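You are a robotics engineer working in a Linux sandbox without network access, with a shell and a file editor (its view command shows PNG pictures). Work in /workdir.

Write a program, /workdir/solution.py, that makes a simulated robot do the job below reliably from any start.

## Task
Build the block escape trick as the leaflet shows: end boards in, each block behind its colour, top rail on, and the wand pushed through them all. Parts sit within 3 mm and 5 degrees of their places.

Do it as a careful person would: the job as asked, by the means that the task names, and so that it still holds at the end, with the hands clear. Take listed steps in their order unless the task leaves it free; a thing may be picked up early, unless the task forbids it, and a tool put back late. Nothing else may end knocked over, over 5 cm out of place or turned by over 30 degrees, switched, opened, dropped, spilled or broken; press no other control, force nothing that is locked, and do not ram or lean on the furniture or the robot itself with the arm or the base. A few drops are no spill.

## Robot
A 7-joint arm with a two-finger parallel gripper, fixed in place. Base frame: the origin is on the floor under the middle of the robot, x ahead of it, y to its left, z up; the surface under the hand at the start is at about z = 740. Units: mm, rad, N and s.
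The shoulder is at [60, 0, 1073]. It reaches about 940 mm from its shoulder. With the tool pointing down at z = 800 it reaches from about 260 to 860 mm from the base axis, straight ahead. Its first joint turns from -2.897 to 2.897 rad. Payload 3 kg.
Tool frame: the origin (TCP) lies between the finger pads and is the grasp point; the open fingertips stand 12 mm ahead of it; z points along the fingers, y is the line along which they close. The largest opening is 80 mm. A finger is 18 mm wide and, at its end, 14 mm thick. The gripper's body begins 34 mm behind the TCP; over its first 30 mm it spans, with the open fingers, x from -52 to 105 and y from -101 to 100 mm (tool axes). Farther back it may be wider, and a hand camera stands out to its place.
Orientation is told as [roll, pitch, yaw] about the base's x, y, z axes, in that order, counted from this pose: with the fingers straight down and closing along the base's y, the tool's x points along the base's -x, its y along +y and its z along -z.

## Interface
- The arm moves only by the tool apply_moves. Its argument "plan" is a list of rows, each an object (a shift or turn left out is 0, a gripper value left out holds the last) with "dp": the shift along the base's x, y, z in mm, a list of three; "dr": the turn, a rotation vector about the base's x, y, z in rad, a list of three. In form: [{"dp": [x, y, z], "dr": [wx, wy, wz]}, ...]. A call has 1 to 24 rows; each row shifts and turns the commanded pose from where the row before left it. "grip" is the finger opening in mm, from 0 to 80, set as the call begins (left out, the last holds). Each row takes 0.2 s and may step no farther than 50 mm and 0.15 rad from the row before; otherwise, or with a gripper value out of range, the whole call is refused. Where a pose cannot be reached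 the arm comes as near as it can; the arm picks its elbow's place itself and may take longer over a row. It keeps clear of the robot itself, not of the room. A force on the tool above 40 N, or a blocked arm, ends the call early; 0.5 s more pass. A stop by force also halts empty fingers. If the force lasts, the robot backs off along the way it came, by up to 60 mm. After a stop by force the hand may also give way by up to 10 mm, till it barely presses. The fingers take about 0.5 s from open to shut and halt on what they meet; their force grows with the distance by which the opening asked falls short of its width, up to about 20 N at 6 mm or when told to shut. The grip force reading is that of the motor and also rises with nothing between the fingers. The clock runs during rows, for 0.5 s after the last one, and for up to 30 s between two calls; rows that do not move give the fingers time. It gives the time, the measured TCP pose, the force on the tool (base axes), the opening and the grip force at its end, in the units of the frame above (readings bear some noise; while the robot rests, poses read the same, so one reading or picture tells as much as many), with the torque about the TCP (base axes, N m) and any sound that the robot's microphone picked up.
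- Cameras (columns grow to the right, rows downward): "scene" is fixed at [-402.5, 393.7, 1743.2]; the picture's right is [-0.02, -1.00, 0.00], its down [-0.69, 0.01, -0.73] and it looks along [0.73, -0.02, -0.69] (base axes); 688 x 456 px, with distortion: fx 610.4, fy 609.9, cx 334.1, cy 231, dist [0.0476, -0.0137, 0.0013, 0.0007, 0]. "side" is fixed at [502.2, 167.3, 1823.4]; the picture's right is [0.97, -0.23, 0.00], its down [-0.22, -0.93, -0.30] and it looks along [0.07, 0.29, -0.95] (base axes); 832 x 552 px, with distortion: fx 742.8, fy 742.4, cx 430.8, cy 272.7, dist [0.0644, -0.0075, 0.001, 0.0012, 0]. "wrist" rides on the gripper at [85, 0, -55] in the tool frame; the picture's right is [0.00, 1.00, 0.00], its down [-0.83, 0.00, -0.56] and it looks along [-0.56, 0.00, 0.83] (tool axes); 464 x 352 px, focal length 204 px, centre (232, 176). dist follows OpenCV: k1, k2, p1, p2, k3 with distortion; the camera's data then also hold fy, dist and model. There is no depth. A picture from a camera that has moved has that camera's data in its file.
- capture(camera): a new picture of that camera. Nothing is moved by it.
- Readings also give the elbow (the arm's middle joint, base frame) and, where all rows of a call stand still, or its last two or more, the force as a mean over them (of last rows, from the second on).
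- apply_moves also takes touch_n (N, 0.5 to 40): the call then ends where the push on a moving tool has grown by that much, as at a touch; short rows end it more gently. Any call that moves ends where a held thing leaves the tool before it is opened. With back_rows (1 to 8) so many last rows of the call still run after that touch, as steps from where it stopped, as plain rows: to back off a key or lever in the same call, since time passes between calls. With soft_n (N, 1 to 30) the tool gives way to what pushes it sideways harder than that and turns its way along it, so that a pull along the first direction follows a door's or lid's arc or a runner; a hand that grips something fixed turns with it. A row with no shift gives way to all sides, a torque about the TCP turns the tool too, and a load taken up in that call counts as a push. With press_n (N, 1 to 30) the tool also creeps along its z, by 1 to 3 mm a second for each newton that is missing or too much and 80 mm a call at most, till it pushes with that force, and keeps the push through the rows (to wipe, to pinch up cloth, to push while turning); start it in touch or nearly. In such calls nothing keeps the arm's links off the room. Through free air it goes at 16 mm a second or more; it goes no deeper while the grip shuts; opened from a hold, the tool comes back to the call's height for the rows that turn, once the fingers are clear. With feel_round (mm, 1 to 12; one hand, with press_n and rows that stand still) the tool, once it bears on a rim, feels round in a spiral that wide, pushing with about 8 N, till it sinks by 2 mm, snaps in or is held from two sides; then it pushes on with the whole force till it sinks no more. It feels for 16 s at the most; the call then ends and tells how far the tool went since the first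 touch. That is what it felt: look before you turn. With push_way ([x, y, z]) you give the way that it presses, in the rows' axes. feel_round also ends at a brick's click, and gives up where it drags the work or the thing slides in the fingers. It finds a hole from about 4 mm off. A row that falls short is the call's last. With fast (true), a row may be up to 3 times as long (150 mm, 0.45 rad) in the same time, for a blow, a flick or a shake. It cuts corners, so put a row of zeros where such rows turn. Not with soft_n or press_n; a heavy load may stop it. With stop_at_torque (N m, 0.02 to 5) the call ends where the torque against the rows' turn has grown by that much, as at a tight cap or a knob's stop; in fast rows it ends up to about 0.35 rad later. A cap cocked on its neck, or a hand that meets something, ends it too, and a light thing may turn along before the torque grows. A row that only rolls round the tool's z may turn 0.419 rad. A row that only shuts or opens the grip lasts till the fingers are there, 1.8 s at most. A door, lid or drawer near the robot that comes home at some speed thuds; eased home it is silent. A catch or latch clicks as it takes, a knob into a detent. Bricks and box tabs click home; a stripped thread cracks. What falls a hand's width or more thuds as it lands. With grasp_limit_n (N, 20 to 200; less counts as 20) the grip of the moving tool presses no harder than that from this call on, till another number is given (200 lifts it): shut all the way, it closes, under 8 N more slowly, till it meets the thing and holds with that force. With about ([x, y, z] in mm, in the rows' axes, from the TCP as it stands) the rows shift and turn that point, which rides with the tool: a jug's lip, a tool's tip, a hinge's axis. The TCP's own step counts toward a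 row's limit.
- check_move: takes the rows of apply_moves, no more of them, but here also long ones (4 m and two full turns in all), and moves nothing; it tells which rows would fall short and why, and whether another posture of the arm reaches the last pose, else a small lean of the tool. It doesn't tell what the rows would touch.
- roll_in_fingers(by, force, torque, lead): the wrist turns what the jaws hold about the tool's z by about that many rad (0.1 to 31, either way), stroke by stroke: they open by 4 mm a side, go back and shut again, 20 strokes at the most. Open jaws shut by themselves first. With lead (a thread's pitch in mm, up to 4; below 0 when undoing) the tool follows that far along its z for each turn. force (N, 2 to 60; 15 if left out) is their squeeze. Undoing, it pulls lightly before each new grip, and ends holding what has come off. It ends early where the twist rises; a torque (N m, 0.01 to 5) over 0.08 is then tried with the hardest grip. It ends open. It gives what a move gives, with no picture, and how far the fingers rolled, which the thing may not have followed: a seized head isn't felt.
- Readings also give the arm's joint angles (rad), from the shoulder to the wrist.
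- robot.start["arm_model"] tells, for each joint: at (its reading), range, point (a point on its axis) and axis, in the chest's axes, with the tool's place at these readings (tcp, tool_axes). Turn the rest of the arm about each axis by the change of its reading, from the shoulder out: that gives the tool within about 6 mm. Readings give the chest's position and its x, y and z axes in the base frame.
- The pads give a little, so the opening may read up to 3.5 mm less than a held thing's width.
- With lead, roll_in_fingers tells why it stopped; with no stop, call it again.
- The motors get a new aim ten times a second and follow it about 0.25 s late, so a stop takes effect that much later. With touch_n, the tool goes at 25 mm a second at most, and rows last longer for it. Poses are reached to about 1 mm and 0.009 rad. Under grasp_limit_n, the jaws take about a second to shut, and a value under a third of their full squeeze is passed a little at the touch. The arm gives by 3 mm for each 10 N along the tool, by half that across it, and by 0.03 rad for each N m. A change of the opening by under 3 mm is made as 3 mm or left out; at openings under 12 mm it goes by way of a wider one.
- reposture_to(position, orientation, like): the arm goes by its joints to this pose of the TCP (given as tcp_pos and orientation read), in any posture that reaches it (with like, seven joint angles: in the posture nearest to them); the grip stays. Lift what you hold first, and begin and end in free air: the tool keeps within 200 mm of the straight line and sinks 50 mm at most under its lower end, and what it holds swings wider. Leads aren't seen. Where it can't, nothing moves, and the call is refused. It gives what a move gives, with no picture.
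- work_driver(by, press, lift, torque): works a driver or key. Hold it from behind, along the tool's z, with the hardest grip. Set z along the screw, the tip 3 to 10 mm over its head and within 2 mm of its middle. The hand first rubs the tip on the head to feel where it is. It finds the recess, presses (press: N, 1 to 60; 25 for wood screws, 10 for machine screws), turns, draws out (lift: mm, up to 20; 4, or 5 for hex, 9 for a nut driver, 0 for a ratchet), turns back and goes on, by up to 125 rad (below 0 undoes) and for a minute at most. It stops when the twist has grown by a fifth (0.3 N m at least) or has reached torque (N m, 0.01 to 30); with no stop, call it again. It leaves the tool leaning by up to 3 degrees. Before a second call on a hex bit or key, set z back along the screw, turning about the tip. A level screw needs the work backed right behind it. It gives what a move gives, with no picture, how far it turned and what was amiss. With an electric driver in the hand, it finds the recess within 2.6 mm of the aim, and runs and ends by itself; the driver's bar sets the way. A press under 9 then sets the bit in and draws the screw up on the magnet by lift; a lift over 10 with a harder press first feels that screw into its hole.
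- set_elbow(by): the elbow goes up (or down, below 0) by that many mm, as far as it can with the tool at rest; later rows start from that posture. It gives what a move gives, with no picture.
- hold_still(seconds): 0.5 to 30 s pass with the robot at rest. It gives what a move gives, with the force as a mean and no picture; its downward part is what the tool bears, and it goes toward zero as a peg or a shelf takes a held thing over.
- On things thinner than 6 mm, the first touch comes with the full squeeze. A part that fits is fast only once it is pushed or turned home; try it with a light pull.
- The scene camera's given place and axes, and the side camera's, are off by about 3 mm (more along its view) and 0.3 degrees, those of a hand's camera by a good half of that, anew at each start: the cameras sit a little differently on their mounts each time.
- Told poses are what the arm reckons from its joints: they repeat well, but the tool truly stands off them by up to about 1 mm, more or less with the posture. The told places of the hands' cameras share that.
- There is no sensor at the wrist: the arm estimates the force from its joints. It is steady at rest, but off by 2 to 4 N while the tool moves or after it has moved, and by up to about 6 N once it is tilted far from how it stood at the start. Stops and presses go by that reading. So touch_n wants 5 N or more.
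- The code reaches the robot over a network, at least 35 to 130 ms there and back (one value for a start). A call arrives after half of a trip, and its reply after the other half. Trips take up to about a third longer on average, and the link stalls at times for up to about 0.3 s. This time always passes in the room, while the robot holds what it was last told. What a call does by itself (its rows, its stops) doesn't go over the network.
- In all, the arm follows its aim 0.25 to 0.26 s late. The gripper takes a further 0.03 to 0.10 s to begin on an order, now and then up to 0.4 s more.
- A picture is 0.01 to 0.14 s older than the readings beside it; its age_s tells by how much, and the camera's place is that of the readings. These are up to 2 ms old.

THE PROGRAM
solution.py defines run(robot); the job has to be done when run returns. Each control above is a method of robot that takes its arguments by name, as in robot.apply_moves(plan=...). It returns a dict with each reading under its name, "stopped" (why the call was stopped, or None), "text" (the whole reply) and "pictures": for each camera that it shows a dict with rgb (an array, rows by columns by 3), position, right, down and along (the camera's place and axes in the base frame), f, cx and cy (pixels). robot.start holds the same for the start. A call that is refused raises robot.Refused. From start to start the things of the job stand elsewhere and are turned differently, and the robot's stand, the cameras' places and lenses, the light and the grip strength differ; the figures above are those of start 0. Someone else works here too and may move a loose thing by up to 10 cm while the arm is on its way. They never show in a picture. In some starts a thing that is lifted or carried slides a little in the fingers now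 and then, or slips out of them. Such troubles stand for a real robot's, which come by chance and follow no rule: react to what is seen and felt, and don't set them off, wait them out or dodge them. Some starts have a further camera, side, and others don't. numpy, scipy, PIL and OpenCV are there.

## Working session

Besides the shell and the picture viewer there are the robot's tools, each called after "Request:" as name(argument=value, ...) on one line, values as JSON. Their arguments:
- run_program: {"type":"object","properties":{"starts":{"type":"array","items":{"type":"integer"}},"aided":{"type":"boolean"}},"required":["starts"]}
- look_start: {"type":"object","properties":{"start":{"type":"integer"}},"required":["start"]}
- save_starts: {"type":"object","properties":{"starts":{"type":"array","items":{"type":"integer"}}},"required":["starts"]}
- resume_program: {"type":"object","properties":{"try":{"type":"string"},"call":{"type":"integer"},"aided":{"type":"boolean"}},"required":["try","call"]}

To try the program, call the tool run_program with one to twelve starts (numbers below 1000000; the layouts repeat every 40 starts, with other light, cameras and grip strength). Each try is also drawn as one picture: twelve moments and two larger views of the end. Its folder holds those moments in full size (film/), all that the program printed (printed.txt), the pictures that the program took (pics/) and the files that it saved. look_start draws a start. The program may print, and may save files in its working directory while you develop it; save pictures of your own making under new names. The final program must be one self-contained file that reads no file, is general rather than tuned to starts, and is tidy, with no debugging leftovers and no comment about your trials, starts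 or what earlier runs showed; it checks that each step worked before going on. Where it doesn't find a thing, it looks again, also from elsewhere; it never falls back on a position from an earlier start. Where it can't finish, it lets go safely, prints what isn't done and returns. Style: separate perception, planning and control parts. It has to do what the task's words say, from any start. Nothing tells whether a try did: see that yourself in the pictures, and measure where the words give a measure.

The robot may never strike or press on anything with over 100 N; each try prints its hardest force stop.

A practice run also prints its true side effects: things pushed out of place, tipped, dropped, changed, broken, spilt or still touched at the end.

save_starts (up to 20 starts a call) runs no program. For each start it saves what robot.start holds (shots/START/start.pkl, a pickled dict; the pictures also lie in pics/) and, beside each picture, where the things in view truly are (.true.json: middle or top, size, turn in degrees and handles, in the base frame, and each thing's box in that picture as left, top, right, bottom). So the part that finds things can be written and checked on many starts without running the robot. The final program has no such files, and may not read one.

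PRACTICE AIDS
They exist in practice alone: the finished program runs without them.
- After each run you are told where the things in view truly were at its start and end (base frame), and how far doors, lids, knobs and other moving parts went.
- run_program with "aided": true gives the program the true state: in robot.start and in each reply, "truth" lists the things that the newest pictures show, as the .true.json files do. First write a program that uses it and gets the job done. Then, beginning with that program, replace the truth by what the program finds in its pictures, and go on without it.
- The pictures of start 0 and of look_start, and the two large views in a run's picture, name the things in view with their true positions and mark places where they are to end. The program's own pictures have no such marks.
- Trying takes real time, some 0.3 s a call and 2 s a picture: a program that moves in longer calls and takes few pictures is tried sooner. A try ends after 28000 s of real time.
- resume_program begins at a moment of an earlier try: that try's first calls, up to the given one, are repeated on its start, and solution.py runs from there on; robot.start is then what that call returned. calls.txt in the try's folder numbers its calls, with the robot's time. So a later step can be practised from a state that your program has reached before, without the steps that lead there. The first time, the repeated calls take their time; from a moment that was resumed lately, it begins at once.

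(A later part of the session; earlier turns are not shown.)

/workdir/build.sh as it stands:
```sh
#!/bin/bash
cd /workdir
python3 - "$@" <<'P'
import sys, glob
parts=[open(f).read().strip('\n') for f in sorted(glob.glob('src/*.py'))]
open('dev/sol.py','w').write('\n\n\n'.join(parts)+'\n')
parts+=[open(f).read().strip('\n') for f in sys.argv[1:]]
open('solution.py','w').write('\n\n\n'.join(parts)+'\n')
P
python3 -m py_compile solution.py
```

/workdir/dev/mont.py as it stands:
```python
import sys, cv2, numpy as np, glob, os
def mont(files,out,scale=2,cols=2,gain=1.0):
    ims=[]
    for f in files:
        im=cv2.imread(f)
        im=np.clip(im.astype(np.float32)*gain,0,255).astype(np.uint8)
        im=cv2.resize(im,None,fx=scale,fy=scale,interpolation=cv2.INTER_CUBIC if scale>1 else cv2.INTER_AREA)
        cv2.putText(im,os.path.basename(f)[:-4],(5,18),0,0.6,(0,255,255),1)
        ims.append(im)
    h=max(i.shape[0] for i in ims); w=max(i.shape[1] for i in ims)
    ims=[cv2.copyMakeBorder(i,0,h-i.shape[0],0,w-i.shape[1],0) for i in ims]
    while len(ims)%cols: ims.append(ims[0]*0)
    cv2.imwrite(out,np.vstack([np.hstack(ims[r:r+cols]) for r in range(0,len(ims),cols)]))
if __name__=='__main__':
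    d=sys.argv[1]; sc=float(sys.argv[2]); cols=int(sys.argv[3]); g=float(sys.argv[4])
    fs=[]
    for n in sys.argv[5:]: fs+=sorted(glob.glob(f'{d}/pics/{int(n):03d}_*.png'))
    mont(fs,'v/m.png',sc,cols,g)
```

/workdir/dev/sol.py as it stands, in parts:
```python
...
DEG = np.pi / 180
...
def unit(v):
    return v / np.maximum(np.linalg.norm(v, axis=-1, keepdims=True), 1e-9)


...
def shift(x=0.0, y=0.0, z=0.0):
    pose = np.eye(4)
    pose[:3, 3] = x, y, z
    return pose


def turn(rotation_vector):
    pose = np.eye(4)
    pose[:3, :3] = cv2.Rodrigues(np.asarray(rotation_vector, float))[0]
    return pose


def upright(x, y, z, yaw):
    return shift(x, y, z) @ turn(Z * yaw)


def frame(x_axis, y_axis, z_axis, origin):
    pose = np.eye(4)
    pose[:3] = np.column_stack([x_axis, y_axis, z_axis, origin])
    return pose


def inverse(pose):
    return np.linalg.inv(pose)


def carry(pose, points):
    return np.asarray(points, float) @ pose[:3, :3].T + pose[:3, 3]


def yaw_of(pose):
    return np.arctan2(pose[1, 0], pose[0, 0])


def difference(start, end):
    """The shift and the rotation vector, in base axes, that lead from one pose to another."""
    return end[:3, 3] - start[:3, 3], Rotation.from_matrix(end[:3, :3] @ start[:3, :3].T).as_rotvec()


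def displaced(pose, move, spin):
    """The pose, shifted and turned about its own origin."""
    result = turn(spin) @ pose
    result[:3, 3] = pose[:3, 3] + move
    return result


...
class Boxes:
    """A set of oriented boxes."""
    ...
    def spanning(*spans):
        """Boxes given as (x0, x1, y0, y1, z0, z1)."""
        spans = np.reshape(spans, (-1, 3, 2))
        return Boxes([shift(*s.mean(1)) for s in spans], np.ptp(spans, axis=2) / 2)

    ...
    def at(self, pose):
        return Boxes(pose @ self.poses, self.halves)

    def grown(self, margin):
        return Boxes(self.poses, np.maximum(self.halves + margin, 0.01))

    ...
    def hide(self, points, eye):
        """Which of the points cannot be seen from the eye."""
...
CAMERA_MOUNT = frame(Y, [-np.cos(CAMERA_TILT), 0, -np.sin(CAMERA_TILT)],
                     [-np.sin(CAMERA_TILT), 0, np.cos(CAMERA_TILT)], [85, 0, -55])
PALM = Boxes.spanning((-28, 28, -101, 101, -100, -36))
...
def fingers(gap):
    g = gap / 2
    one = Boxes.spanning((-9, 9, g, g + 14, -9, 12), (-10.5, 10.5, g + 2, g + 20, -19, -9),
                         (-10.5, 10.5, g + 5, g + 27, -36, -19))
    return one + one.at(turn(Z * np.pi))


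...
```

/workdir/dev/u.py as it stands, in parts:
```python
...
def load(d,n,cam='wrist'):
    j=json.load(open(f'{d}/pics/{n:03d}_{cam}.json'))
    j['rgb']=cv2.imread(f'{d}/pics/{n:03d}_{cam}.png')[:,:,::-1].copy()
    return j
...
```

```bash
cd /workdir && ls runs/004_start5/pics | grep png | tr '\n' ' '; python3 dev/mont.py runs/004_start5 1.4 3 1.3 47 51 56 71 73 75 79 83 85 2>&1; python3 - <<'P'
import pickle,glob
for f in sorted(glob.glob('/workdir/runs/008_*/log.pkl'))[:2]:
    d=pickle.load(open(f,'rb')); T={}
    for l in d['log']:
        for t in l['truth']: T[t['name']]=t
    for n in ('wand tray','block tray','washing basket','red t-shirt','block escape leaflet','black wand','end board'): print(T.get(n))
P
```

```text
000_scene.png 000_side.png 000_wrist.png 004_wrist.png 009_wrist.png 013_wrist.png 018_wrist.png 023_wrist.png 028_wrist.png 032_wrist.png 037_wrist.png 042_wrist.png 047_wrist.png 051_wrist.png 056_wrist.png 061_wrist.png 066_wrist.png 071_wrist.png 075_wrist.png 080_wrist.png 085_wrist.png 089_wrist.png 091_wrist.png {'name': 'wand tray', 'centre': [856.0, 304.0, 751.0], 'size': [320.0, 115.0, 22.0], 'yaw': -45.0, 'tilt': 0, 'foot_top_z': [740.0, 762.0]}
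{'name': 'block tray', 'centre': [421.0, 613.0, 746.0], 'size': [220.0, 215.0, 13.0], 'yaw': -49.0, 'tilt': 0, 'foot_top_z': [740.0, 753.0]}
{'name': 'washing basket', 'centre': [226.0, 834.0, 782.0], 'size': [300.0, 230.0, 85.0], 'yaw': -135.0, 'tilt': 0, 'foot_top_z': [740.0, 825.0]}
{'name': 'red t-shirt', 'centre': [225.0, 828.0, 790.0], 'corners': [[219.0, 688.0, 759.0], [348.0, 838.0, 748.0], [276.0, 943.0, 754.0], [103.0, 829.0, 814.0]], 'top_z': 885.0, 'own_corners': [[264.0, 728.0, 746.0], [254.0, 763.0, 745.0], [321.0, 787.0, 774.0], [311.0, 777.0, 748.0]], 'lies_open': 0.12, 'neck': [199.0, 884.0, 823.0]}
{'name': 'block escape leaflet', 'centre': [775.0, 633.0, 873.0], 'size': [420.0, 193.0, 265.0], 'yaw': -45.0, 'tilt': 0, 'foot_top_z': [740.0, 1005.0]}
{'name': 'black wand', 'centre': [836.0, 284.0, 762.0], 'size': [294.0, 12.0, 12.0], 'yaw': -45.0, 'tilt': 0, 'foot_top_z': [756.0, 768.0]}
{'name': 'end board', 'centre': [497.0, 626.0, 774.0], 'size': [12.0, 44.0, 57.0], 'yaw': -49.0, 'tilt': 0, 'foot_top_z': [746.0, 803.0]}
{'name': 'wand tray', 'centre': [720.0, -240.0, 751.0], 'size': [320.0, 115.0, 22.0], 'yaw': -90.0, 'tilt': 0, 'foot_top_z': [740.0, 762.0]}
{'name': 'block tray', 'centre': [610.0, 322.0, 746.0], 'size': [220.0, 215.0, 13.0], 'yaw': -98.0, 'tilt': 0, 'foot_top_z': [740.0, 753.0]}
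{'name': 'washing basket', 'centre': [650.0, 580.0, 782.0], 'size': [300.0, 230.0, 85.0], 'yaw': 180.0, 'tilt': 0, 'foot_top_z': [740.0, 825.0]}
{'name': 'red t-shirt', 'centre': [644.0, 576.0, 790.0], 'corners': [[542.0, 481.0, 759.0], [739.0, 496.0, 748.0], [762.0, 622.0, 754.0], [559.0, 663.0, 814.0]], 'top_z': 885.0, 'own_corners': [[601.0, 478.0, 746.0], [619.0, 510.0, 745.0], [684.0, 480.0, 774.0], [669.0, 480.0, 748.0]], 'lies_open': 0.12, 'neck': [666.0, 634.0, 823.0]}
{'name': 'block escape leaflet', 'centre': [899.0, 113.0, 873.0], 'size': [420.0, 193.0, 265.0], 'yaw': -89.0, 'tilt': 0, 'foot_top_z': [740.0, 1005.0]}
{'name': 'black wand', 'centre': [692.0, -240.0, 762.0], 'size': [294.0, 12.0, 12.0], 'yaw': -90.0, 'tilt': 0, 'foot_top_z': [756.0, 768.0]}
{'name': 'end board', 'centre': [669.0, 273.0, 774.0], 'size': [12.0, 44.0, 57.0], 'yaw': -98.0, 'tilt': 0, 'foot_top_z': [746.0, 803.0]}
```

View /workdir/v/m.png

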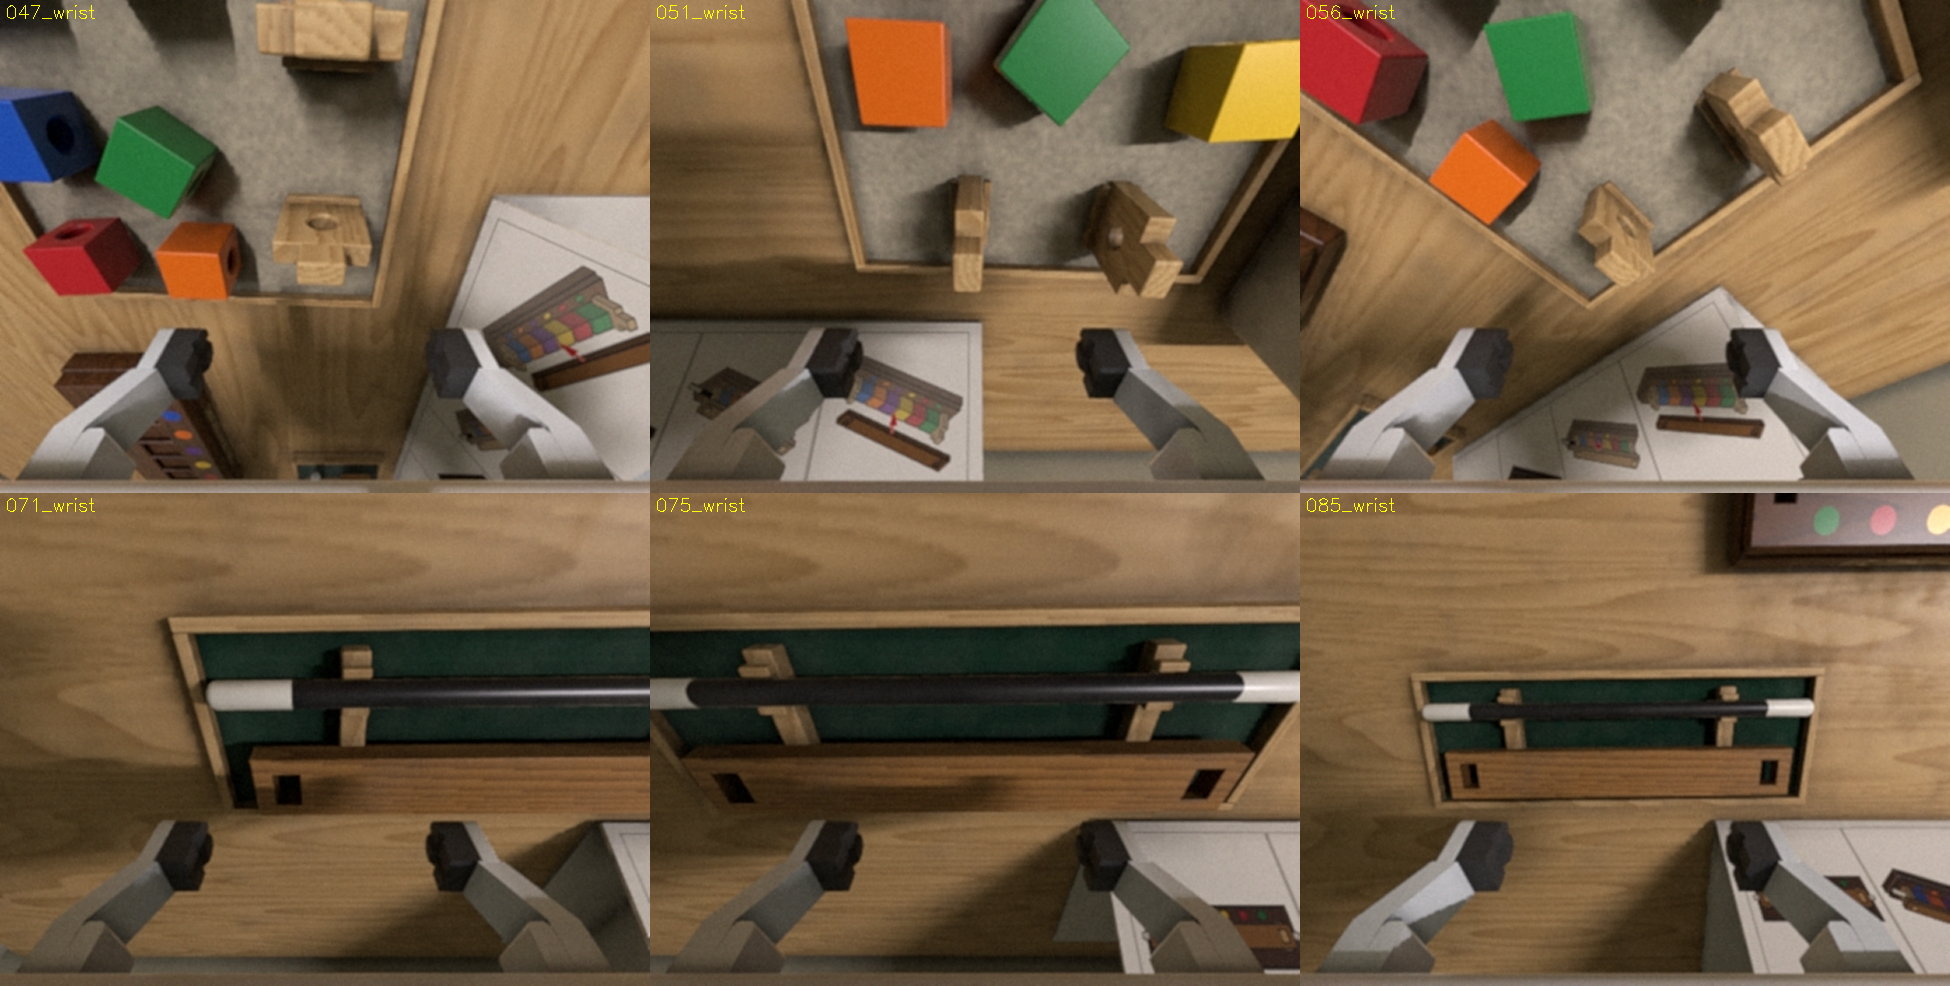

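```bash
cd /workdir && python3 - <<'P'
import pickle,glob,json
import numpy as np
ks=set(); fs=[]
for s in range(40):
    d=pickle.load(open(f'shots/{s}/start.pkl','rb'))
    w=d['pictures']['wrist']; ks|=set(w); fs.append((w['f'],w['cx'],w['cy'],w['rgb'].shape))
print(ks,set(fs))
print(np.load('dev/cal0.npy'))
P
cat dev/cal0.py | head -60
```

```text
{'along', 'rgb', 'f', 'position', 'right', 'down', 'cy', 'cx', 'age_s'} {(204.5, 232.0, 176.0, (352, 464, 3))}
[ 5.39704603e+02  5.37191558e+01  1.58535860e+00  2.49576223e+00
 -6.32567220e-01 -2.90230360e+00  2.39636640e-03 -2.44493982e-03
 -1.78662721e-03 -2.97673799e-07  3.60943693e+01 -3.30000000e+01
  7.70373229e+02]
import sys; sys.path.insert(0,'dev')
from u import *
D='runs/004_start5'
ns=[4,9,13,18,23,28,32,37,42]
J=[load(D,n) for n in ns]
def frame(x):
    a=x[2]; return np.array([x[0],x[1],770.]),np.array([np.cos(a),np.sin(a),0]),np.array([-np.sin(a),np.cos(a),0])
x=np.array([539,54,np.radians(91),0,0,0,0,0,0,0,36,-33,770.])
def dots(x):
    o,ex,ey=frame(x); o[2]=x[12]
    return np.array([o+ex*(i-2.5)*x[10]+ey*x[11] for i in range(6)])
for it in range(3):
    obs=[]
    for k,j in enumerate(J):
        c=Cam(j,x[3:10]); o,ex,ey=frame(x)
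        for i,P in enumerate(dots(x)):
            uv=c.proj(P)
            if not(20<uv[0]<444 and 20<uv[1]<250): continue
            im=c.ortho(P,ex,ey,(-14,14.01),(-14.01,14),0.2).astype(float)
            n=im.shape[0]; yy,xx=np.mgrid[:im.shape[0],:im.shape[1]]; r=np.hypot(xx-70,yy-70)*0.2
            lin=im
            a=np.median(lin[r<4],0); b=np.median(lin[(r>11.5)&(r<13.5)],0)
            t=(lin-b)@(a-b)/np.sum((a-b)**2)
            m=((t>0.5)&(r<13)).astype(np.uint8)
            ar=m.sum()*0.04; cx=(xx*m).sum()/m.sum(); cy=(yy*m).sum()/m.sum()
            Q=P+ex*(cx-70)*0.2-ey*(cy-70)*0.2
            if it==2: print(ns[k],i,'diam',round(2*np.sqrt(ar/np.pi),2),round((cx-70)*.2,2),round((cy-70)*.2,2))
            if 15.4<2*np.sqrt(ar/np.pi)<16.8: obs.append((k,i,c.proj(Q)))
    def res(x):
        cs=[Cam(j,x[3:10]) for j in J]; d=dots(x)
        return np.concatenate([cs[k].proj(d[i])-uv for k,i,uv in obs]+[x[3:6]/3*0.3,x[6:9]/0.005*0.3,[x[9]/0.0001,(x[11]+33)*100]])
    r=least_squares(res,x,loss='soft_l1',f_scale=0.3); x=r.x
    print(np.round(x,4),np.degrees(x[2]),len(obs),np.std(r.fun))
np.save('dev/cal0.npy',x)
o,ex,ey=frame(x)
ims=[]
for n,xr in ((9,(-145,-65)),(18,(65,145))):
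    c=Cam(load(D,n),x[3:10]); ims.append(grid(c.ortho(o,ex,ey,xr,(-52,52),0.1),xr,(-52,52),0.1,gain=2.5))
cv2.imwrite('v/m.png',np.hstack(ims))
```

```bash
cd /workdir && cat > src/15_shapes.py <<'E'
# What a camera sees of a thing: samples of its edges, and spots of known colour on and around it.
EDGE = np.dtype([('point', 'f4', 3), ('tangent', 'f4', 3), ('face', 'f4', 3), ('other', 'f4', 3),
                 ('radius', 'f4'), ('outline', 'f4'), ('crease', 'f4')])


def edge(points, tangent, face, other, radius=0.0, outline=1.0, crease=0.5):
    """Samples of a rounded edge between two faces, with their worth where one face is seen, or both."""
    samples = np.zeros(len(points), EDGE)
    samples['point'] = points - radius * (np.asarray(face) + other)
    for key, value in zip(EDGE.names[1:], (tangent, face, other, radius, outline, crease)):
        samples[key] = value
    return samples


def line(start, end, step, *faces, **kind):
    start, end = np.array(start, float), np.array(end, float)
    count = max(2, round(np.linalg.norm(end - start) / step))
    shares = (np.arange(count)[:, None] + 0.7) / (count + 0.4)
    return edge(start + shares * (end - start), unit(end - start), *faces, **kind)


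def ring(centre, face, radius, count, wall=0, rounding=0.0):
    """A circle on a face: painted (wall 0), the mouth of a hole (-1) or the end of a rod (1)."""
    angles = (np.arange(count)[:, None] + 0.5) * 2 * np.pi / count
    out = np.cos(angles) * Y + np.sin(angles) * np.cross(face, Y)
    return edge(centre + radius * out, np.cross(face, out), face, wall * out if wall else face, rounding,
                outline=float(wall > 0), crease=float(wall <= 0))


def rectangle(length, width, x=0.0):
    return np.array([(-1, -1), (1, -1), (1, 1), (-1, 1)]) * (length / 2, width / 2) + (x, 0)


def sides(polygon):
    """The sides of a polygon as (start, end, normal); the normals point out if it runs anticlockwise."""
    corners = np.column_stack([polygon, np.zeros(len(polygon))])
    return [(a, b, np.cross(unit(b - a), Z)) for a, b in zip(corners, np.roll(corners, -1, 0))]


def rim(polygon, z, step, face=Z, **kind):
    return np.concatenate([line(a + Z * z, b + Z * z, step, face, out, **kind) for a, b, out in sides(polygon)])


def prism(polygon, height, step, radius):
    walls = sides(polygon)
    samples = [rim(polygon, way * height / 2, step, way * Z, radius=radius) for way in (-1, 1)]
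    for (_, corner, out), (_, _, next_out) in zip(walls, walls[1:] + walls[:1]):
        convex = float(np.cross(out, next_out)[2] > 0)
        samples.append(line(corner - Z * height / 2, corner + Z * height / 2, step, out, next_out,
                            radius=radius * convex, outline=convex))
    return np.concatenate(samples)


def placed(samples, pose):
    samples = samples.copy()
    samples['point'] = carry(pose, samples['point'])
    for key in ('tangent', 'face', 'other'):
        samples[key] = samples[key] @ pose[:3, :3].T
    return samples


class Shape:
    def __init__(self, solids, edges):
        self.solids = solids
        self.edges = np.concatenate(edges)


CUBE, BORE = 32.0, 16.0
POCKET_X = (np.arange(6) - 2.5) * 36
SLOT_X, DOT_Y = 117.5, -33.0
BOARD_HOLE_Z = -4.5
WAND_LENGTH, WAND_RADIUS, WAND_TIP = 294.0, 6.0, 35.0


def block_shape():
    return Shape(Boxes([shift()], [CUBE / 2] * 3),
                 [prism(rectangle(CUBE, CUBE), CUBE, 4, 1.0)]
                 + [ring(way * X * CUBE / 2, way * X, BORE / 2, 16, wall=-1) for way in (-1, 1)])


def board_shape():
    half = [(22, -28.5), (22, 15.5), (10, 15.5), (10, 28.5)]
    outline = np.array(half + [(-y, z) for y, z in half[::-1]])
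    return Shape(Boxes.spanning((-6, 6, -22, 22, -28.5, 15.5), (-6, 6, -10, 10, 15.5, 28.5)),
                 [placed(prism(outline, 12, 4, 0.5), frame(Y, Z, X, (0, 0, 0)))]
                 + [ring(way * X * 6 + Z * BOARD_HOLE_Z, way * X, BORE / 2, 16, wall=-1) for way in (-1, 1)])


def rail_shape():
    mortises = [rim(rectangle(14, 22, x)[::-1], way * 6, 3, way * Z, outline=0.0, crease=1.0)
                for x in (-SLOT_X, SLOT_X) for way in (-1, 1)]
    for samples in mortises:
        samples['other'] = samples['face']
    return Shape(Boxes.spanning((-134, 134, -19, 19, -6, 6)), [prism(rectangle(268, 38), 12, 7, 0.5)] + mortises)


def wand_shape():
    end, r = WAND_LENGTH / 2, WAND_RADIUS
    edges = [line(r * (a + b) - X * (end - r), r * (a + b) + X * (end - r), 6, a, b, radius=r, crease=0.0)
             for a in (Y, -Y) for b in (Z, -Z)]
    for way in (-1, 1):
        edges.append(ring(way * X * end, way * X, r, 16, wall=1, rounding=5.0))
        band = ring(way * X * (end - WAND_TIP), X, r, 16)
        band['face'] = band['other'] = unit(band['point'] * (0, 1, 1))
        edges.append(band)
    return Shape(Boxes.spanning((-end, end, -r, r, -r, r)), edges)


def plinth_shape():
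    edges = [rim(rectangle(272, 92), 15, 10, radius=0.5), rim(rectangle(280, 100), -15, 14, -Z)]
    edges += [rim(rectangle(14, 46, x)[::-1], 15, 5) for x in (-SLOT_X, SLOT_X)]
    edges += [rim(rectangle(214, 34)[::-1], 15, 9)]
    edges += [ring(np.array([x, DOT_Y, 15]), Z, 8, 14) for x in POCKET_X]
    return Shape(Boxes.spanning((-140, 140, -50, 50, -15, 15)), edges)


BLOCK, BOARD, RAIL, WAND, PLINTH = block_shape(), board_shape(), rail_shape(), wand_shape(), plinth_shape()
E
cat > src/20_perception.py <<'E'
# ======================================================================================
# Perception
# ======================================================================================

LINEAR = ((np.arange(256) / 255) ** 2.2).astype(np.float32)
DARKEST = 0.004


def pick(image, pixels):
    """The values of an image at these pixels, which have any shape (..., 2)."""
    flat = np.asarray(pixels, np.float32).reshape(-1, 2)
    padded = np.concatenate([flat, np.zeros((1024 - len(flat) % 1024, 2), np.float32)]).reshape(-1, 1024, 2)
    values = cv2.remap(image, padded, None, cv2.INTER_LINEAR, borderMode=cv2.BORDER_REPLICATE)
    return values.reshape((-1,) + image.shape[2:])[:len(flat)].reshape(pixels.shape[:-1] + image.shape[2:])


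class View:
    """A picture of the hand's camera, with the place of the camera and of the hand."""

    def __init__(self, picture, tool, gap, mount):
        axes = np.column_stack([picture[key] for key in ('right', 'down', 'along')])
        self.told = frame(*Rotation.from_matrix(axes).as_matrix().T, picture['position'])
        self.pose = self.told @ mount
        self.tool = tool
        self.focal = picture['f']
        self.centre = np.array([picture['cx'], picture['cy']]) - 0.5
        self.light = LINEAR[picture['rgb']]
        self.size = np.array(self.light.shape[1::-1])
        self.hand = (fingers(gap) + PALM).at(tool)

    @property
    def eye(self):
        return self.pose[:3, 3]

    def pixels(self, seen):
        """The pixels of points that are given in the camera's frame."""
        return seen[..., :2] * (self.focal / np.maximum(seen[..., 2:], 1)) + self.centre.astype(seen.dtype)

    def project(self, points):
        return self.pixels(carry(inverse(self.pose), points))

    def frames(self, pixels, border=3):
        return ((pixels > border) & (pixels < self.size - 1 - border)).all(-1)


class Contour:
    """The edges that a shape at a pose shows in a view, and the edges of the picture near them."""

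    def __init__(self, shape, pose, view, blockers, reach):
        edges = placed(shape.edges, pose)
        ray = unit(view.eye - edges['point'])
        facing = np.stack([(ray * edges[key]).sum(1) for key in ('face', 'other')])
        both = facing.min(0) > 0.03
        worth = np.where(both, edges['crease'], edges['outline']) * (facing.max(0) > 0.1)
        out = edges['face'] + edges['other']
        across = unit(np.cross(ray, edges['tangent']))
        across *= np.where((across * out).sum(1, keepdims=True) < 0, -1, 1)
        points = edges['point'] + edges['radius'][:, None] * np.where(both[:, None], unit(out), across)
        pixels = view.project(points)
        tangents = view.project(points + edges['tangent']) - pixels
        distance = np.linalg.norm(points - view.eye, axis=1)
        keep = (worth > 0) & view.frames(pixels) & (np.linalg.norm(tangents, axis=1) * distance > 0.25 * view.focal)
        keep &= ~(blockers + view.hand.grown(0.7)).hide(points + ray * 1.5, view.eye)
        if len(shape.solids.poses) > 1:
            keep &= ~shape.solids.at(pose).grown(-0.6).hide(points, view.eye)
        self.view, self.index = view, np.nonzero(keep)[0]
        self.points, self.pixels, self.worth = points[keep], pixels[keep], worth[keep]
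        self.tangents = unit(tangents[keep])
        self.normals = self.tangents @ np.array([[0, 1], [-1, 0]])
        self.offsets, self.strengths = self.steps_across(reach)

    def steps_across(self, reach):
        """How far from each sample the picture has steps of colour (in pixels), and how clear they are."""
        span = np.arange(-reach - 1.5, reach + 1.51, 0.5)
        grid = self.pixels[:, None] + span[:, None] * self.normals[:, None]
        profile = sum(pick(self.view.light, grid + k * self.tangents[:, None]) for k in (-1.3, 0, 1.3)) / 3
        level = profile.mean(1, keepdims=True) + DARKEST
        slope = np.linalg.norm((profile[:, 4:] - profile[:, :-4] + profile[:, 3:-1] - profile[:, 1:-3]) / level, axis=2)
        before, peak, after = slope[:, :-2], slope[:, 1:-1], slope[:, 2:]
        offsets = span[3:-3] + np.clip(0.25 * (after - before) / np.maximum(2 * peak - before - after, 1e-6), -0.3, 0.3)
        return offsets, (peak >= before) * (peak > after) * peak ** 2 / (peak ** 2 + 0.6 ** 2)

    def slopes(self, origin):
        """How the samples move along their normals as the thing moves, and as the camera does."""
        axes = self.view.pose[:3, :3]
        seen = (self.points - self.view.eye) @ axes
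        depthwise = -(self.normals * seen[:, :2]).sum(1) / seen[:, 2]
        own = np.column_stack([self.normals, depthwise]) * self.view.focal / seen[:, 2:]
        base = own @ axes.T
        return np.hstack([base, np.cross(self.points - origin, base), -own, -np.cross(seen, own)])


def slack(shifts, turns, axes=np.eye(3)):
    """The stiffness that holds a pose to within so many mm along, and degrees about, the axes."""
    both = np.kron(np.eye(2), axes)
    return both @ np.diag(np.concatenate([shifts, np.multiply(turns, DEG)]) ** -2.0) @ both.T


RESTING = slack((10, 10, 0.5), (0.3, 0.3, 10))
RIGID = slack([1e-3] * 3, [1e-4] * 3)


class Fit:
    """The pose of a shape that lays its edges on those of the pictures; the camera's mount may give too."""

    def __init__(self, shape, start, views, stiffness=RESTING, blockers=Boxes(), blur=2.0, mount=RIGID):
        self.pose, self.mount = start, np.zeros(6)
        prior = np.block([[stiffness, np.zeros((6, 6))], [np.zeros((6, 6)), mount]])
        for width in np.geomspace(blur, 0.6, 4 + round(blur)):
            contours = [Contour(shape, self.pose, view, blockers, np.ceil(2.5 * width + 0.5)) for view in views]
            slopes = np.concatenate([c.slopes(self.pose[:3, 3]) for c in contours])
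            offsets, strengths, worth = (np.concatenate([getattr(c, key) for c in contours])
                                         for key in ('offsets', 'strengths', 'worth'))
            so_far = np.concatenate([*difference(start, self.pose), self.mount])
            step = np.zeros(12)
            for _ in range(5):
                chance = strengths * np.exp(-0.5 * ((offsets - (slopes @ step)[:, None]) / width) ** 2)
                found = chance.sum(1)
                aims = (chance * offsets).sum(1) / (found + 1e-9)
                weights = worth * found / (found + 0.3) / max(width, 1.0) ** 2
                information = (slopes.T * weights) @ slopes + prior
                step = np.linalg.solve(information, slopes.T @ (weights * aims) - prior @ so_far)
            self.pose = displaced(self.pose, step[:3], step[3:6])
            self.mount += step[6:]
            for view in views:
                view.pose = view.pose @ shift(*step[6:9]) @ turn(step[9:])
        self.contours, self.misses, self.weights = contours, aims - slopes @ step, weights
        self.seen = worth.sum()
        self.match = (worth * np.minimum(found, 1)).sum() / max(self.seen, 1e-9)
        self.spread = np.sqrt(np.diag(np.linalg.inv(information)))[:6]
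E
./build.sh dev/collect.py
cat > dev/vis.py <<'E'
import sys; sys.path.insert(0,'/workdir/dev')
import json, pickle, glob, re
from sol import *
def old(d,n,gap=80,mount=np.eye(4)):
    j=json.load(open(f'{d}/pics/{n:03d}_wrist.json')); j['rgb']=cv2.imread(f'{d}/pics/{n:03d}_wrist.png')[:,:,::-1].copy()
    cam=frame(j['right'],j['down'],j['along'],j['position']); tool=cam@inverse(CAMERA_MOUNT)
    return View(j,tool,gap,mount)
def tpose(t): return upright(*t['centre'],t['yaw']*DEG)
def image(v,gain=1.3,k=4):
    im=np.clip(v.light**(1/2.2)*255*gain,0,255).astype(np.uint8)[:,:,::-1]
    return cv2.resize(im,None,fx=k,fy=k,interpolation=cv2.INTER_CUBIC)
def overlay(v,shape,pose,im=None,k=4,gain=1.3,col=(0,255,255),blockers=Boxes()):
    if im is None: im=image(v,gain,k)
    c=Contour(shape,pose,v,blockers,2)
    for p in c.pixels: cv2.circle(im,tuple(np.round(((p+0.5)*k-0.5)*16).astype(int).tolist()),16,col,-1,cv2.LINE_AA,4)
    return im,c
def crop(v,shape,pose,size=400,gain=1.3,blockers=Boxes(),text=''):
    px=v.project(shape.solids.at(pose).corners()); px=np.clip(px,0,v.size); lo,hi=px.min(0),px.max(0)
    m=(lo+hi)/2; h=max((hi-lo).max()/2*1.25,12); k=size/(2*h)
    M=np.array([[k,0,size/2-k*m[0]],[0,k,size/2-k*m[1]]])
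    im=cv2.warpAffine(np.clip(v.light**(1/2.2)*255*gain,0,255).astype(np.uint8)[:,:,::-1].copy(),M,(size,size),flags=cv2.INTER_CUBIC)
    c=Contour(shape,pose,v,blockers,2)
    for p in c.pixels: cv2.circle(im,tuple(np.round((M@[*p,1])*16).astype(int).tolist()),20,(0,255,255),-1,cv2.LINE_AA,4)
    cv2.putText(im,text,(3,14),0,0.5,(255,255,255),1)
    return im
def sheet(ims,cols,out='/workdir/v/m.png'):
    ims=list(ims)
    while len(ims)%cols: ims.append(ims[0]*0)
    cv2.imwrite(out,np.vstack([np.hstack(ims[r:r+cols]) for r in range(0,len(ims),cols)]))
np.set_printoptions(precision=2,suppress=True,linewidth=170)
E
cat > dev/t1.py <<'E'
from vis import *
D='/workdir/runs/004_start5'
vs=[old(D,n) for n in (4,9,13,18,23,28,32,37,42)]
P=upright(540,54,755,91*DEG)
t=time.time()
f=Fit(PLINTH,P,vs,slack((10,10,2),(.3,.3,5)),blur=6,mount=slack([2]*3,[.2]*3))
print(time.time()-t,f.pose[:3,3],yaw_of(f.pose)/DEG,f.mount[:3],f.mount[3:]*1000,f.match,f.seen,f.spread)
M=shift(*f.mount[:3])@turn(f.mount[3:]); np.save('/workdir/dev/mount5.npy',M)
for v in vs:
    g=Fit(PLINTH,f.pose,[v],slack((2,2,1),(.2,.2,.5)))
    print(difference(f.pose,g.pose)[0],difference(f.pose,g.pose)[1]/DEG,round(g.match,2),g.seen,g.spread[:3])
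sheet([overlay(v,PLINTH,f.pose,k=2,gain=2)[0] for v in vs[1:7:2]+vs[7:8]],2)
E
cd dev && python3 t1.py
```

```text
0.12385845184326172 [539.47  53.77 755.35] 90.72988340153175 [ 2.   -1.03 -2.34] [ 0.76 -0.59 -3.72] 0.5039117236987679 1359.5 [0.06 0.07 0.13 0.   0.   0.  ]
[0.24 0.08 0.28] [-0.07 -0.01  0.1 ] 0.59 217.0 [0.12 0.16 0.25]
[ 0.09  0.2  -0.33] [-0.1   0.04 -0.14] 0.55 122.5 [0.12 0.12 0.21]
[ 0.08 -0.19  0.42] [0.04 0.02 0.06] 0.54 184.0 [0.08 0.13 0.12]
[-0.3   0.47  0.49] [0.3  0.04 0.18] 0.68 122.5 [0.12 0.11 0.2 ]
[ 0.16 -0.38 -0.25] [-0.01 -0.06  0.16] 0.6 144.5 [0.18 0.14 0.2 ]
[-0.06 -0.3  -0.25] [ 0.08 -0.35  0.18] 0.53 212.5 [0.12 0.17 0.12]
[-0.54  0.76  0.21] [-0.01 -0.13 -0.15] 0.59 140.0 [0.19 0.13 0.21]
[ 0.13 -0.37  0.9 ] [-0.1  -0.08 -0.04] 0.55 109.5 [0.15 0.17 0.26]
[-0.79  0.04  0.93] [ 0.21 -0.02  0.25] 0.6 110.5 [0.14 0.17 0.27]
```

View /workdir/v/m.png

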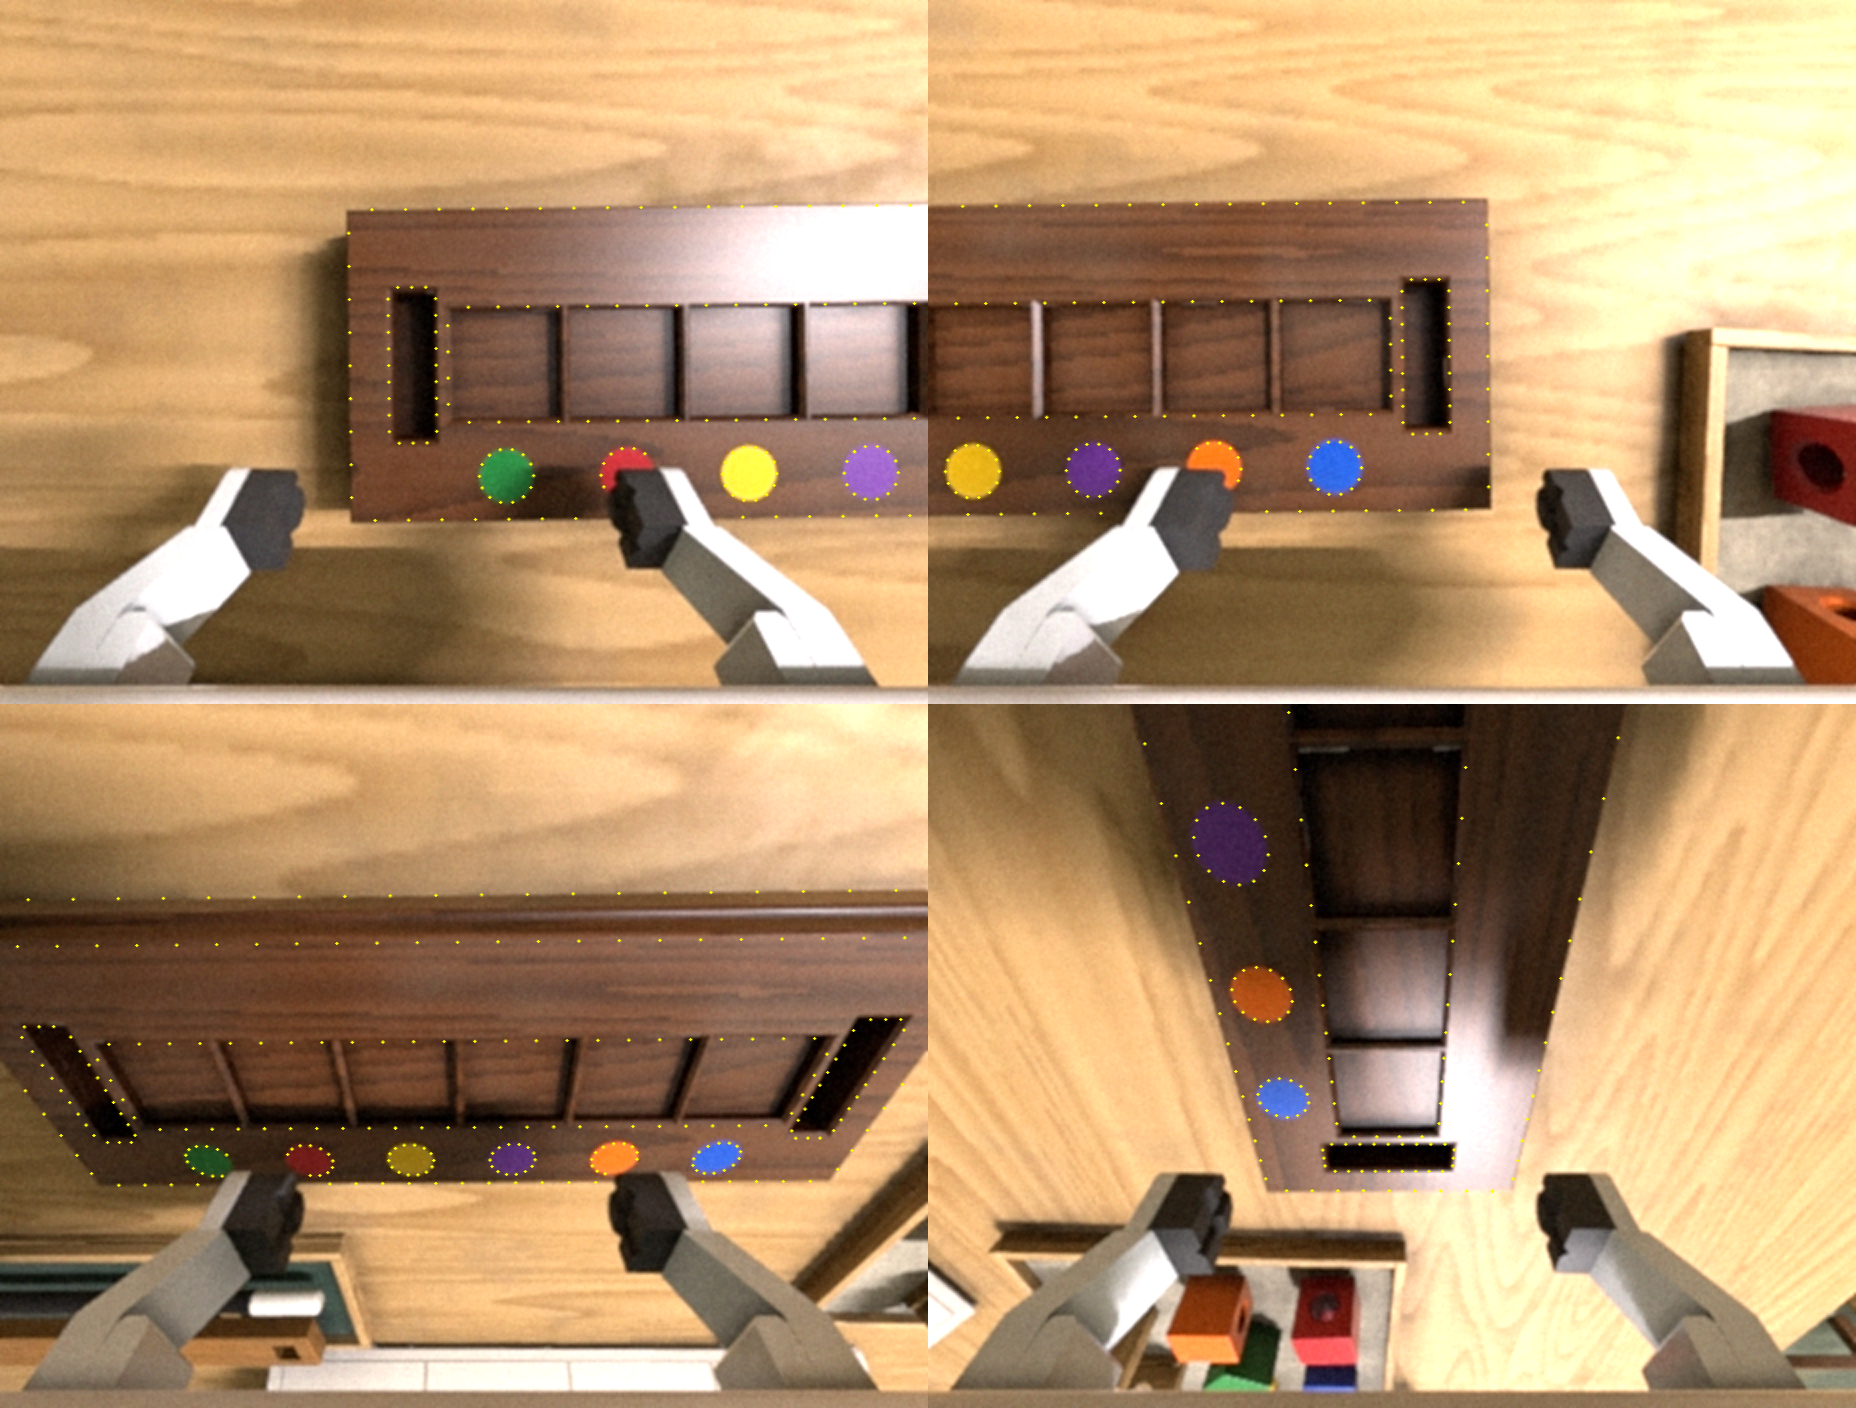

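```bash
cd /workdir/dev && cat > dims.py <<'E'
from vis import *
def refine(fn,p0,cases,stiff,sig=None,iters=4,blur=1.5,share=False):
    """cases: list of (pose,[views],blockers). returns params"""
    p=dict(p0); keys=list(p)
    for it in range(iters):
        sh=fn(**p); H=np.diag([1/(sig or {}).get(k,2.0)**2 for k in keys]); b=-H@np.array([p[k]-p0[k] for k in keys]); fits=[]
        alt=[fn(**{**p,k:p[k]+0.02}) for k in keys]
        for pose,vs,bl in cases:
            f=Fit(sh,pose,vs,stiff,bl,blur=blur); fits.append(f)
            J=np.concatenate([c.slopes(f.pose[:3,3])[:,:6] for c in f.contours]); K=[]
            for a in alt:
                col=[]
                for c in f.contours:
                    if len(a.edges)!=len(sh.edges): raise Exception('count')
                    c2=Contour(a,c.pose0,c.view,bl,1); d=dict(zip(c2.index,c2.pixels))
                    col.append([ (d[i]-px)@n/0.02 if i in d else 0 for i,px,n in zip(c.index,c.pixels,c.normals)])
                K.append(np.concatenate(col))
            K=np.array(K).T; K[np.abs(K)>20]=0; w=f.weights; A=(J.T*w)@J+stiff; B=(J.T*w)@K
            H+=(K.T*w)@K-B.T@np.linalg.solve(A,B); b+=K.T@(w*f.misses)
        st=np.linalg.solve(H,b)
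        for k,s in zip(keys,st): p[k]+=s
    sd=np.sqrt(np.diag(np.linalg.inv(H)))
    print('  '.join('%s=%.2f(%.2f)'%(k,p[k],s) for k,s in zip(keys,sd)))
    return p,fits
_init=Contour.__init__
def _i(s,shape,pose,*a): s.pose0=pose; _init(s,shape,pose,*a)
Contour.__init__=_i
E
cat > t2.py <<'E'
from dims import *
D='/workdir/runs/004_start5'
M=np.load('mount5.npy')
vs=[old(D,n,mount=M) for n in (4,9,13,18,23,28,32,37,42)]
P=upright(539.47,53.77,755.3,90.73*DEG)
def pl(L=272,W=92,sx=117.5,sl=14,sw=46,pl=214,pw=34,dy=-33,dr=8,dz=15,pitch=36):
    edges = [rim(rectangle(L, W), 15, 10.2, radius=0.01)]
    edges += [rim(rectangle(sl, sw, x)[::-1], 15, 5) for x in (-sx, sx)]
    edges += [rim(rectangle(pl, pw)[::-1], 15, 9)]
    edges += [ring(np.array([x, dy, dz]), Z, dr, 14) for x in (np.arange(6)-2.5)*pitch]
    return Shape(Boxes.spanning((-140, 140, -50, 50, -15, 15)), edges)
p0=dict(L=272,W=92,sx=117.5,sl=14,sw=46,pl=214,pw=34,dy=-33,dr=8,dz=15,pitch=36)
p,fits=refine(pl,p0,[(P,[v],Boxes()) for v in vs],slack((1,1,1),(.15,.15,.15)),sig=dict(pitch=0.001),iters=6)
for g in fits: print(difference(P,g.pose)[0],difference(P,g.pose)[1]/DEG,round(g.match,2),np.sqrt(np.average(g.misses**2,weights=g.weights)).round(2))
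sh=pl(**p)
f=Fit(sh,P,vs,slack((10,10,2),(.3,.3,5)),blur=2,mount=slack([2]*3,[.2]*3))
print(f.pose[:3,3],yaw_of(f.pose)/DEG,f.mount[:3],f.mount[3:]*1000,f.match)
p,fits=refine(pl,p,[(f.pose,[v],Boxes()) for v in vs],slack((1,1,1),(.15,.15,.15)),sig=dict(pitch=0.001),iters=6)
for g in fits: print(difference(f.pose,g.pose)[0],difference(f.pose,g.pose)[1]/DEG,round(g.match,2),np.sqrt(np.average(g.misses**2,weights=g.weights)).round(2))
np.save('mount5b.npy',M@shift(*f.mount[:3])@turn(f.mount[3:]))
E
python3 t2.py
```

```text
L=272.92(0.34)  W=93.25(0.16)  sx=117.61(0.14)  sl=15.13(0.16)  sw=47.21(0.26)  pl=215.02(0.37)  pw=35.31(0.14)  dy=-32.94(0.08)  dr=7.88(0.04)  dz=15.39(0.14)  pitch=36.00(0.00)
[ 0.28  0.08 -0.49] [-0.06  0.    0.14] 0.75 0.28
[ 0.1   0.06 -0.95] [-0.05 -0.01  0.09] 0.74 0.3
[ 0.21 -0.29 -0.32] [-0.06  0.    0.16] 0.77 0.27
[-0.07  0.22 -0.5 ] [ 0.02 -0.    0.15] 0.75 0.31
[ 0.18 -0.41 -0.65] [-0.09  0.06  0.04] 0.69 0.32
[-0.27 -0.28 -0.42] [-0.14  0.03  0.06] 0.69 0.3
[-0.09  0.32 -0.53] [-0.09  0.06  0.06] 0.67 0.34
[ 0.3  -0.27 -0.14] [-0.02 -0.02  0.08] 0.78 0.19
[-0.41  0.02  0.12] [ 0.06 -0.01  0.08] 0.75 0.25
[539.41  53.83 754.68] 90.84771393087783 [ 0.37 -0.1   0.18] [ 0.13 -0.73  0.72] 0.6636364178423952
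L=273.15(0.34)  W=93.47(0.16)  sx=117.68(0.14)  sl=15.18(0.16)  sw=47.37(0.27)  pl=215.19(0.37)  pw=35.42(0.14)  dy=-32.90(0.08)  dr=7.90(0.04)  dz=15.59(0.14)  pitch=36.00(0.00)
[ 0.17  0.23 -0.2 ] [-0.01 -0.01  0.03] 0.76 0.27
[ 0.05  0.3  -0.73] [ 0.   -0.02 -0.01] 0.74 0.3
[ 0.11 -0.12  0.04] [ 0.05 -0.03  0.05] 0.78 0.26
[-0.16  0.31 -0.12] [ 0.04 -0.02  0.03] 0.75 0.29
[ 0.37 -0.17 -0.39] [ 0.    0.02 -0.05] 0.7 0.3
[-0.2  -0.12 -0.05] [-0.02 -0.02 -0.06] 0.69 0.3
[-0.07  0.43 -0.14] [ 0.01  0.05 -0.03] 0.69 0.32
[ 0.09 -0.32  0.19] [ 0.07 -0.03 -0.01] 0.77 0.21
[-0.06 -0.15  0.25] [ 0.1  -0.04 -0.02] 0.75 0.26
```

```bash
cd /workdir/dev && cat > t2.py <<'E'
from dims import *
D='/workdir/runs/004_start5'
M=np.load('mount5b.npy')
vs=[old(D,n,mount=M) for n in (4,9,13,18,23,28,32,37,42)]
P=upright(539.41,53.83,754.7,90.85*DEG)
def pl(L,W,sx,sl,sw,pl,pw,dy,dr,dz,r1,r2):
    edges = [rim(rectangle(L, W), 15, 10.2, radius=r1)]
    edges += [rim(rectangle(sl, sw, x)[::-1], 15, 5,radius=r2) for x in (-sx, sx)]
    edges += [rim(rectangle(pl, pw)[::-1], 15, 9,radius=r2)]
    edges += [ring(np.array([x, dy, dz]), Z, dr, 14) for x in POCKET_X]
    return Shape(Boxes.spanning((-140, 140, -50, 50, -15, 15)), edges)
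p0=dict(L=273,W=93.3,sx=117.5,sl=15,sw=47,pl=215,pw=35,dy=-33,dr=8,dz=15.4,r1=0.5,r2=0.3)
p,fits=refine(pl,p0,[(P,[v],Boxes()) for v in vs],slack((1,1,1),(.15,.15,.15)),iters=6)
for g in fits: print(difference(P,g.pose)[0],difference(P,g.pose)[1]/DEG,round(g.match,2),np.sqrt(np.average(g.misses**2,weights=g.weights)).round(2))
T={}
for t in json.load(open(glob.glob('/workdir/shots/5/pics/*side.true.json')[0]))['things']: T.setdefault(t['name'],[]).append(tpose(t))
vs=[old(D,n,mount=M) for n in (47,51,56,61,66)]
def bl(S,H,r,b,rr):
    return Shape(Boxes([shift()], [CUBE / 2] * 3),[prism(rectangle(S, S), H, 4, r)]+ [ring(way * X * S / 2, way * X, b / 2, 16, wall=-1,rounding=rr) for way in (-1, 1)])
things=[(n,P) for n in T for P in T[n]]
def others(P):
    b=Boxes()
    for n,Q in things:
        if Q is not P and ('block' in n or 'board' in n): b=b+(BLOCK if 'block' in n else BOARD).solids.at(Q).grown(1)
    return b
cases=[]
for n,P in things:
    if 'block' in n:
        f=Fit(BLOCK,P,vs,slack((3,3,1),(.3,.3,3)),others(P),blur=3); print(n,difference(P,f.pose)[0],f.match,f.seen)
        cases.append((f.pose,vs,others(P)))
p,fits=refine(bl,dict(S=32,H=32,r=1,b=16,rr=0.01),cases,slack((1,1,1),(.3,.3,1)),sig=dict(rr=.001))
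def bo(T,W,sh,tw,top,r,hz,b):
    half = [(W/2, -28.5), (W/2, sh), (tw/2, sh), (tw/2, top)]
    outline = np.array(half + [(-y, z) for y, z in half[::-1]])
    return Shape(BOARD.solids,[placed(prism(outline, T, 4.1, r), frame(Y, Z, X, (0, 0, 0)))]+ [ring(way * X * T/2 + Z * hz, way * X, b / 2, 16, wall=-1) for way in (-1, 1)])
cases=[]; ims=[]
for n,P in things:
    if 'board' in n:
        f=Fit(BOARD,P,vs,slack((3,3,1),(.3,.3,3)),others(P),blur=3); print(n,difference(P,f.pose)[0],f.match,f.seen)
        cases.append((f.pose,vs,others(P)))
p,fits=refine(bo,dict(T=12,W=44,sh=15.5,tw=20,top=28.5,r=0.5,hz=-4.5,b=16),cases,slack((1,1,.3),(.3,.3,1)))
for f,c in zip(fits,cases): print(f.pose[:3,3]); ims+=[crop(v,bo(**p),f.pose,380,blockers=c[2]) for v in vs]
sheet(ims,5)
E
python3 t2.py
```

```text
L=274.09(0.45)  W=94.37(0.31)  sx=117.59(0.15)  sl=14.74(0.28)  sw=46.81(0.38)  pl=214.92(0.38)  pw=34.90(0.31)  dy=-32.97(0.08)  dr=7.89(0.04)  dz=15.10(0.20)  r1=1.77(0.54)  r2=0.80(0.48)
[0.18 0.16 0.09] [-0.03  0.    0.06] 0.78 0.24
[ 0.08  0.37 -0.48] [-0.03 -0.01 -0.01] 0.73 0.3
[ 0.12 -0.18  0.36] [-0.02  0.01  0.07] 0.79 0.24
[-0.13  0.28  0.08] [-0.02 -0.02  0.04] 0.78 0.26
[ 0.52 -0.06 -0.2 ] [-0.04  0.01 -0.03] 0.7 0.3
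[-0.18 -0.16  0.26] [-0.11 -0.01 -0.04] 0.69 0.3
[0.   0.38 0.08] [-0.06  0.03  0.  ] 0.7 0.3
[ 0.1  -0.32  0.4 ] [ 0.03 -0.01 -0.01] 0.78 0.19
[-0.07 -0.13  0.7 ] [ 0.04 -0.01 -0.02] 0.77 0.22
green block [ 1.28 -0.26  0.25] 0.6286844325636738 237.0
red block [ 0.98 -0.39  0.23] 0.6407132999624108 234.0
yellow block [ 0.31 -0.42 -0.43] 0.7137243018931113 108.0
purple block [1.44 7.17 0.44] 0.44501336746388315 59.0
orange block [ 0.68 -0.29  0.  ] 0.6257737641025612 285.0
blue block [ 1.01 -0.59  0.26] 0.6166578977492001 103.0
S=31.82(0.06)  H=31.87(0.22)  r=1.02(0.07)  b=17.00(0.36)  rr=0.01(0.00)
end board [ 0.15 -0.52 -0.94] 0.40467062700115003 269.0
end board [ 0.73 -0.44 -0.78] 0.4112758414702745 334.5
T=11.62(0.17)  W=44.17(0.27)  sh=15.62(0.30)  tw=20.13(0.27)  top=29.26(0.31)  r=1.10(0.38)  hz=-5.23(0.82)  b=16.32(1.08)
[707.06 412.27 773.11]
[703.75 332.54 773.18]
```

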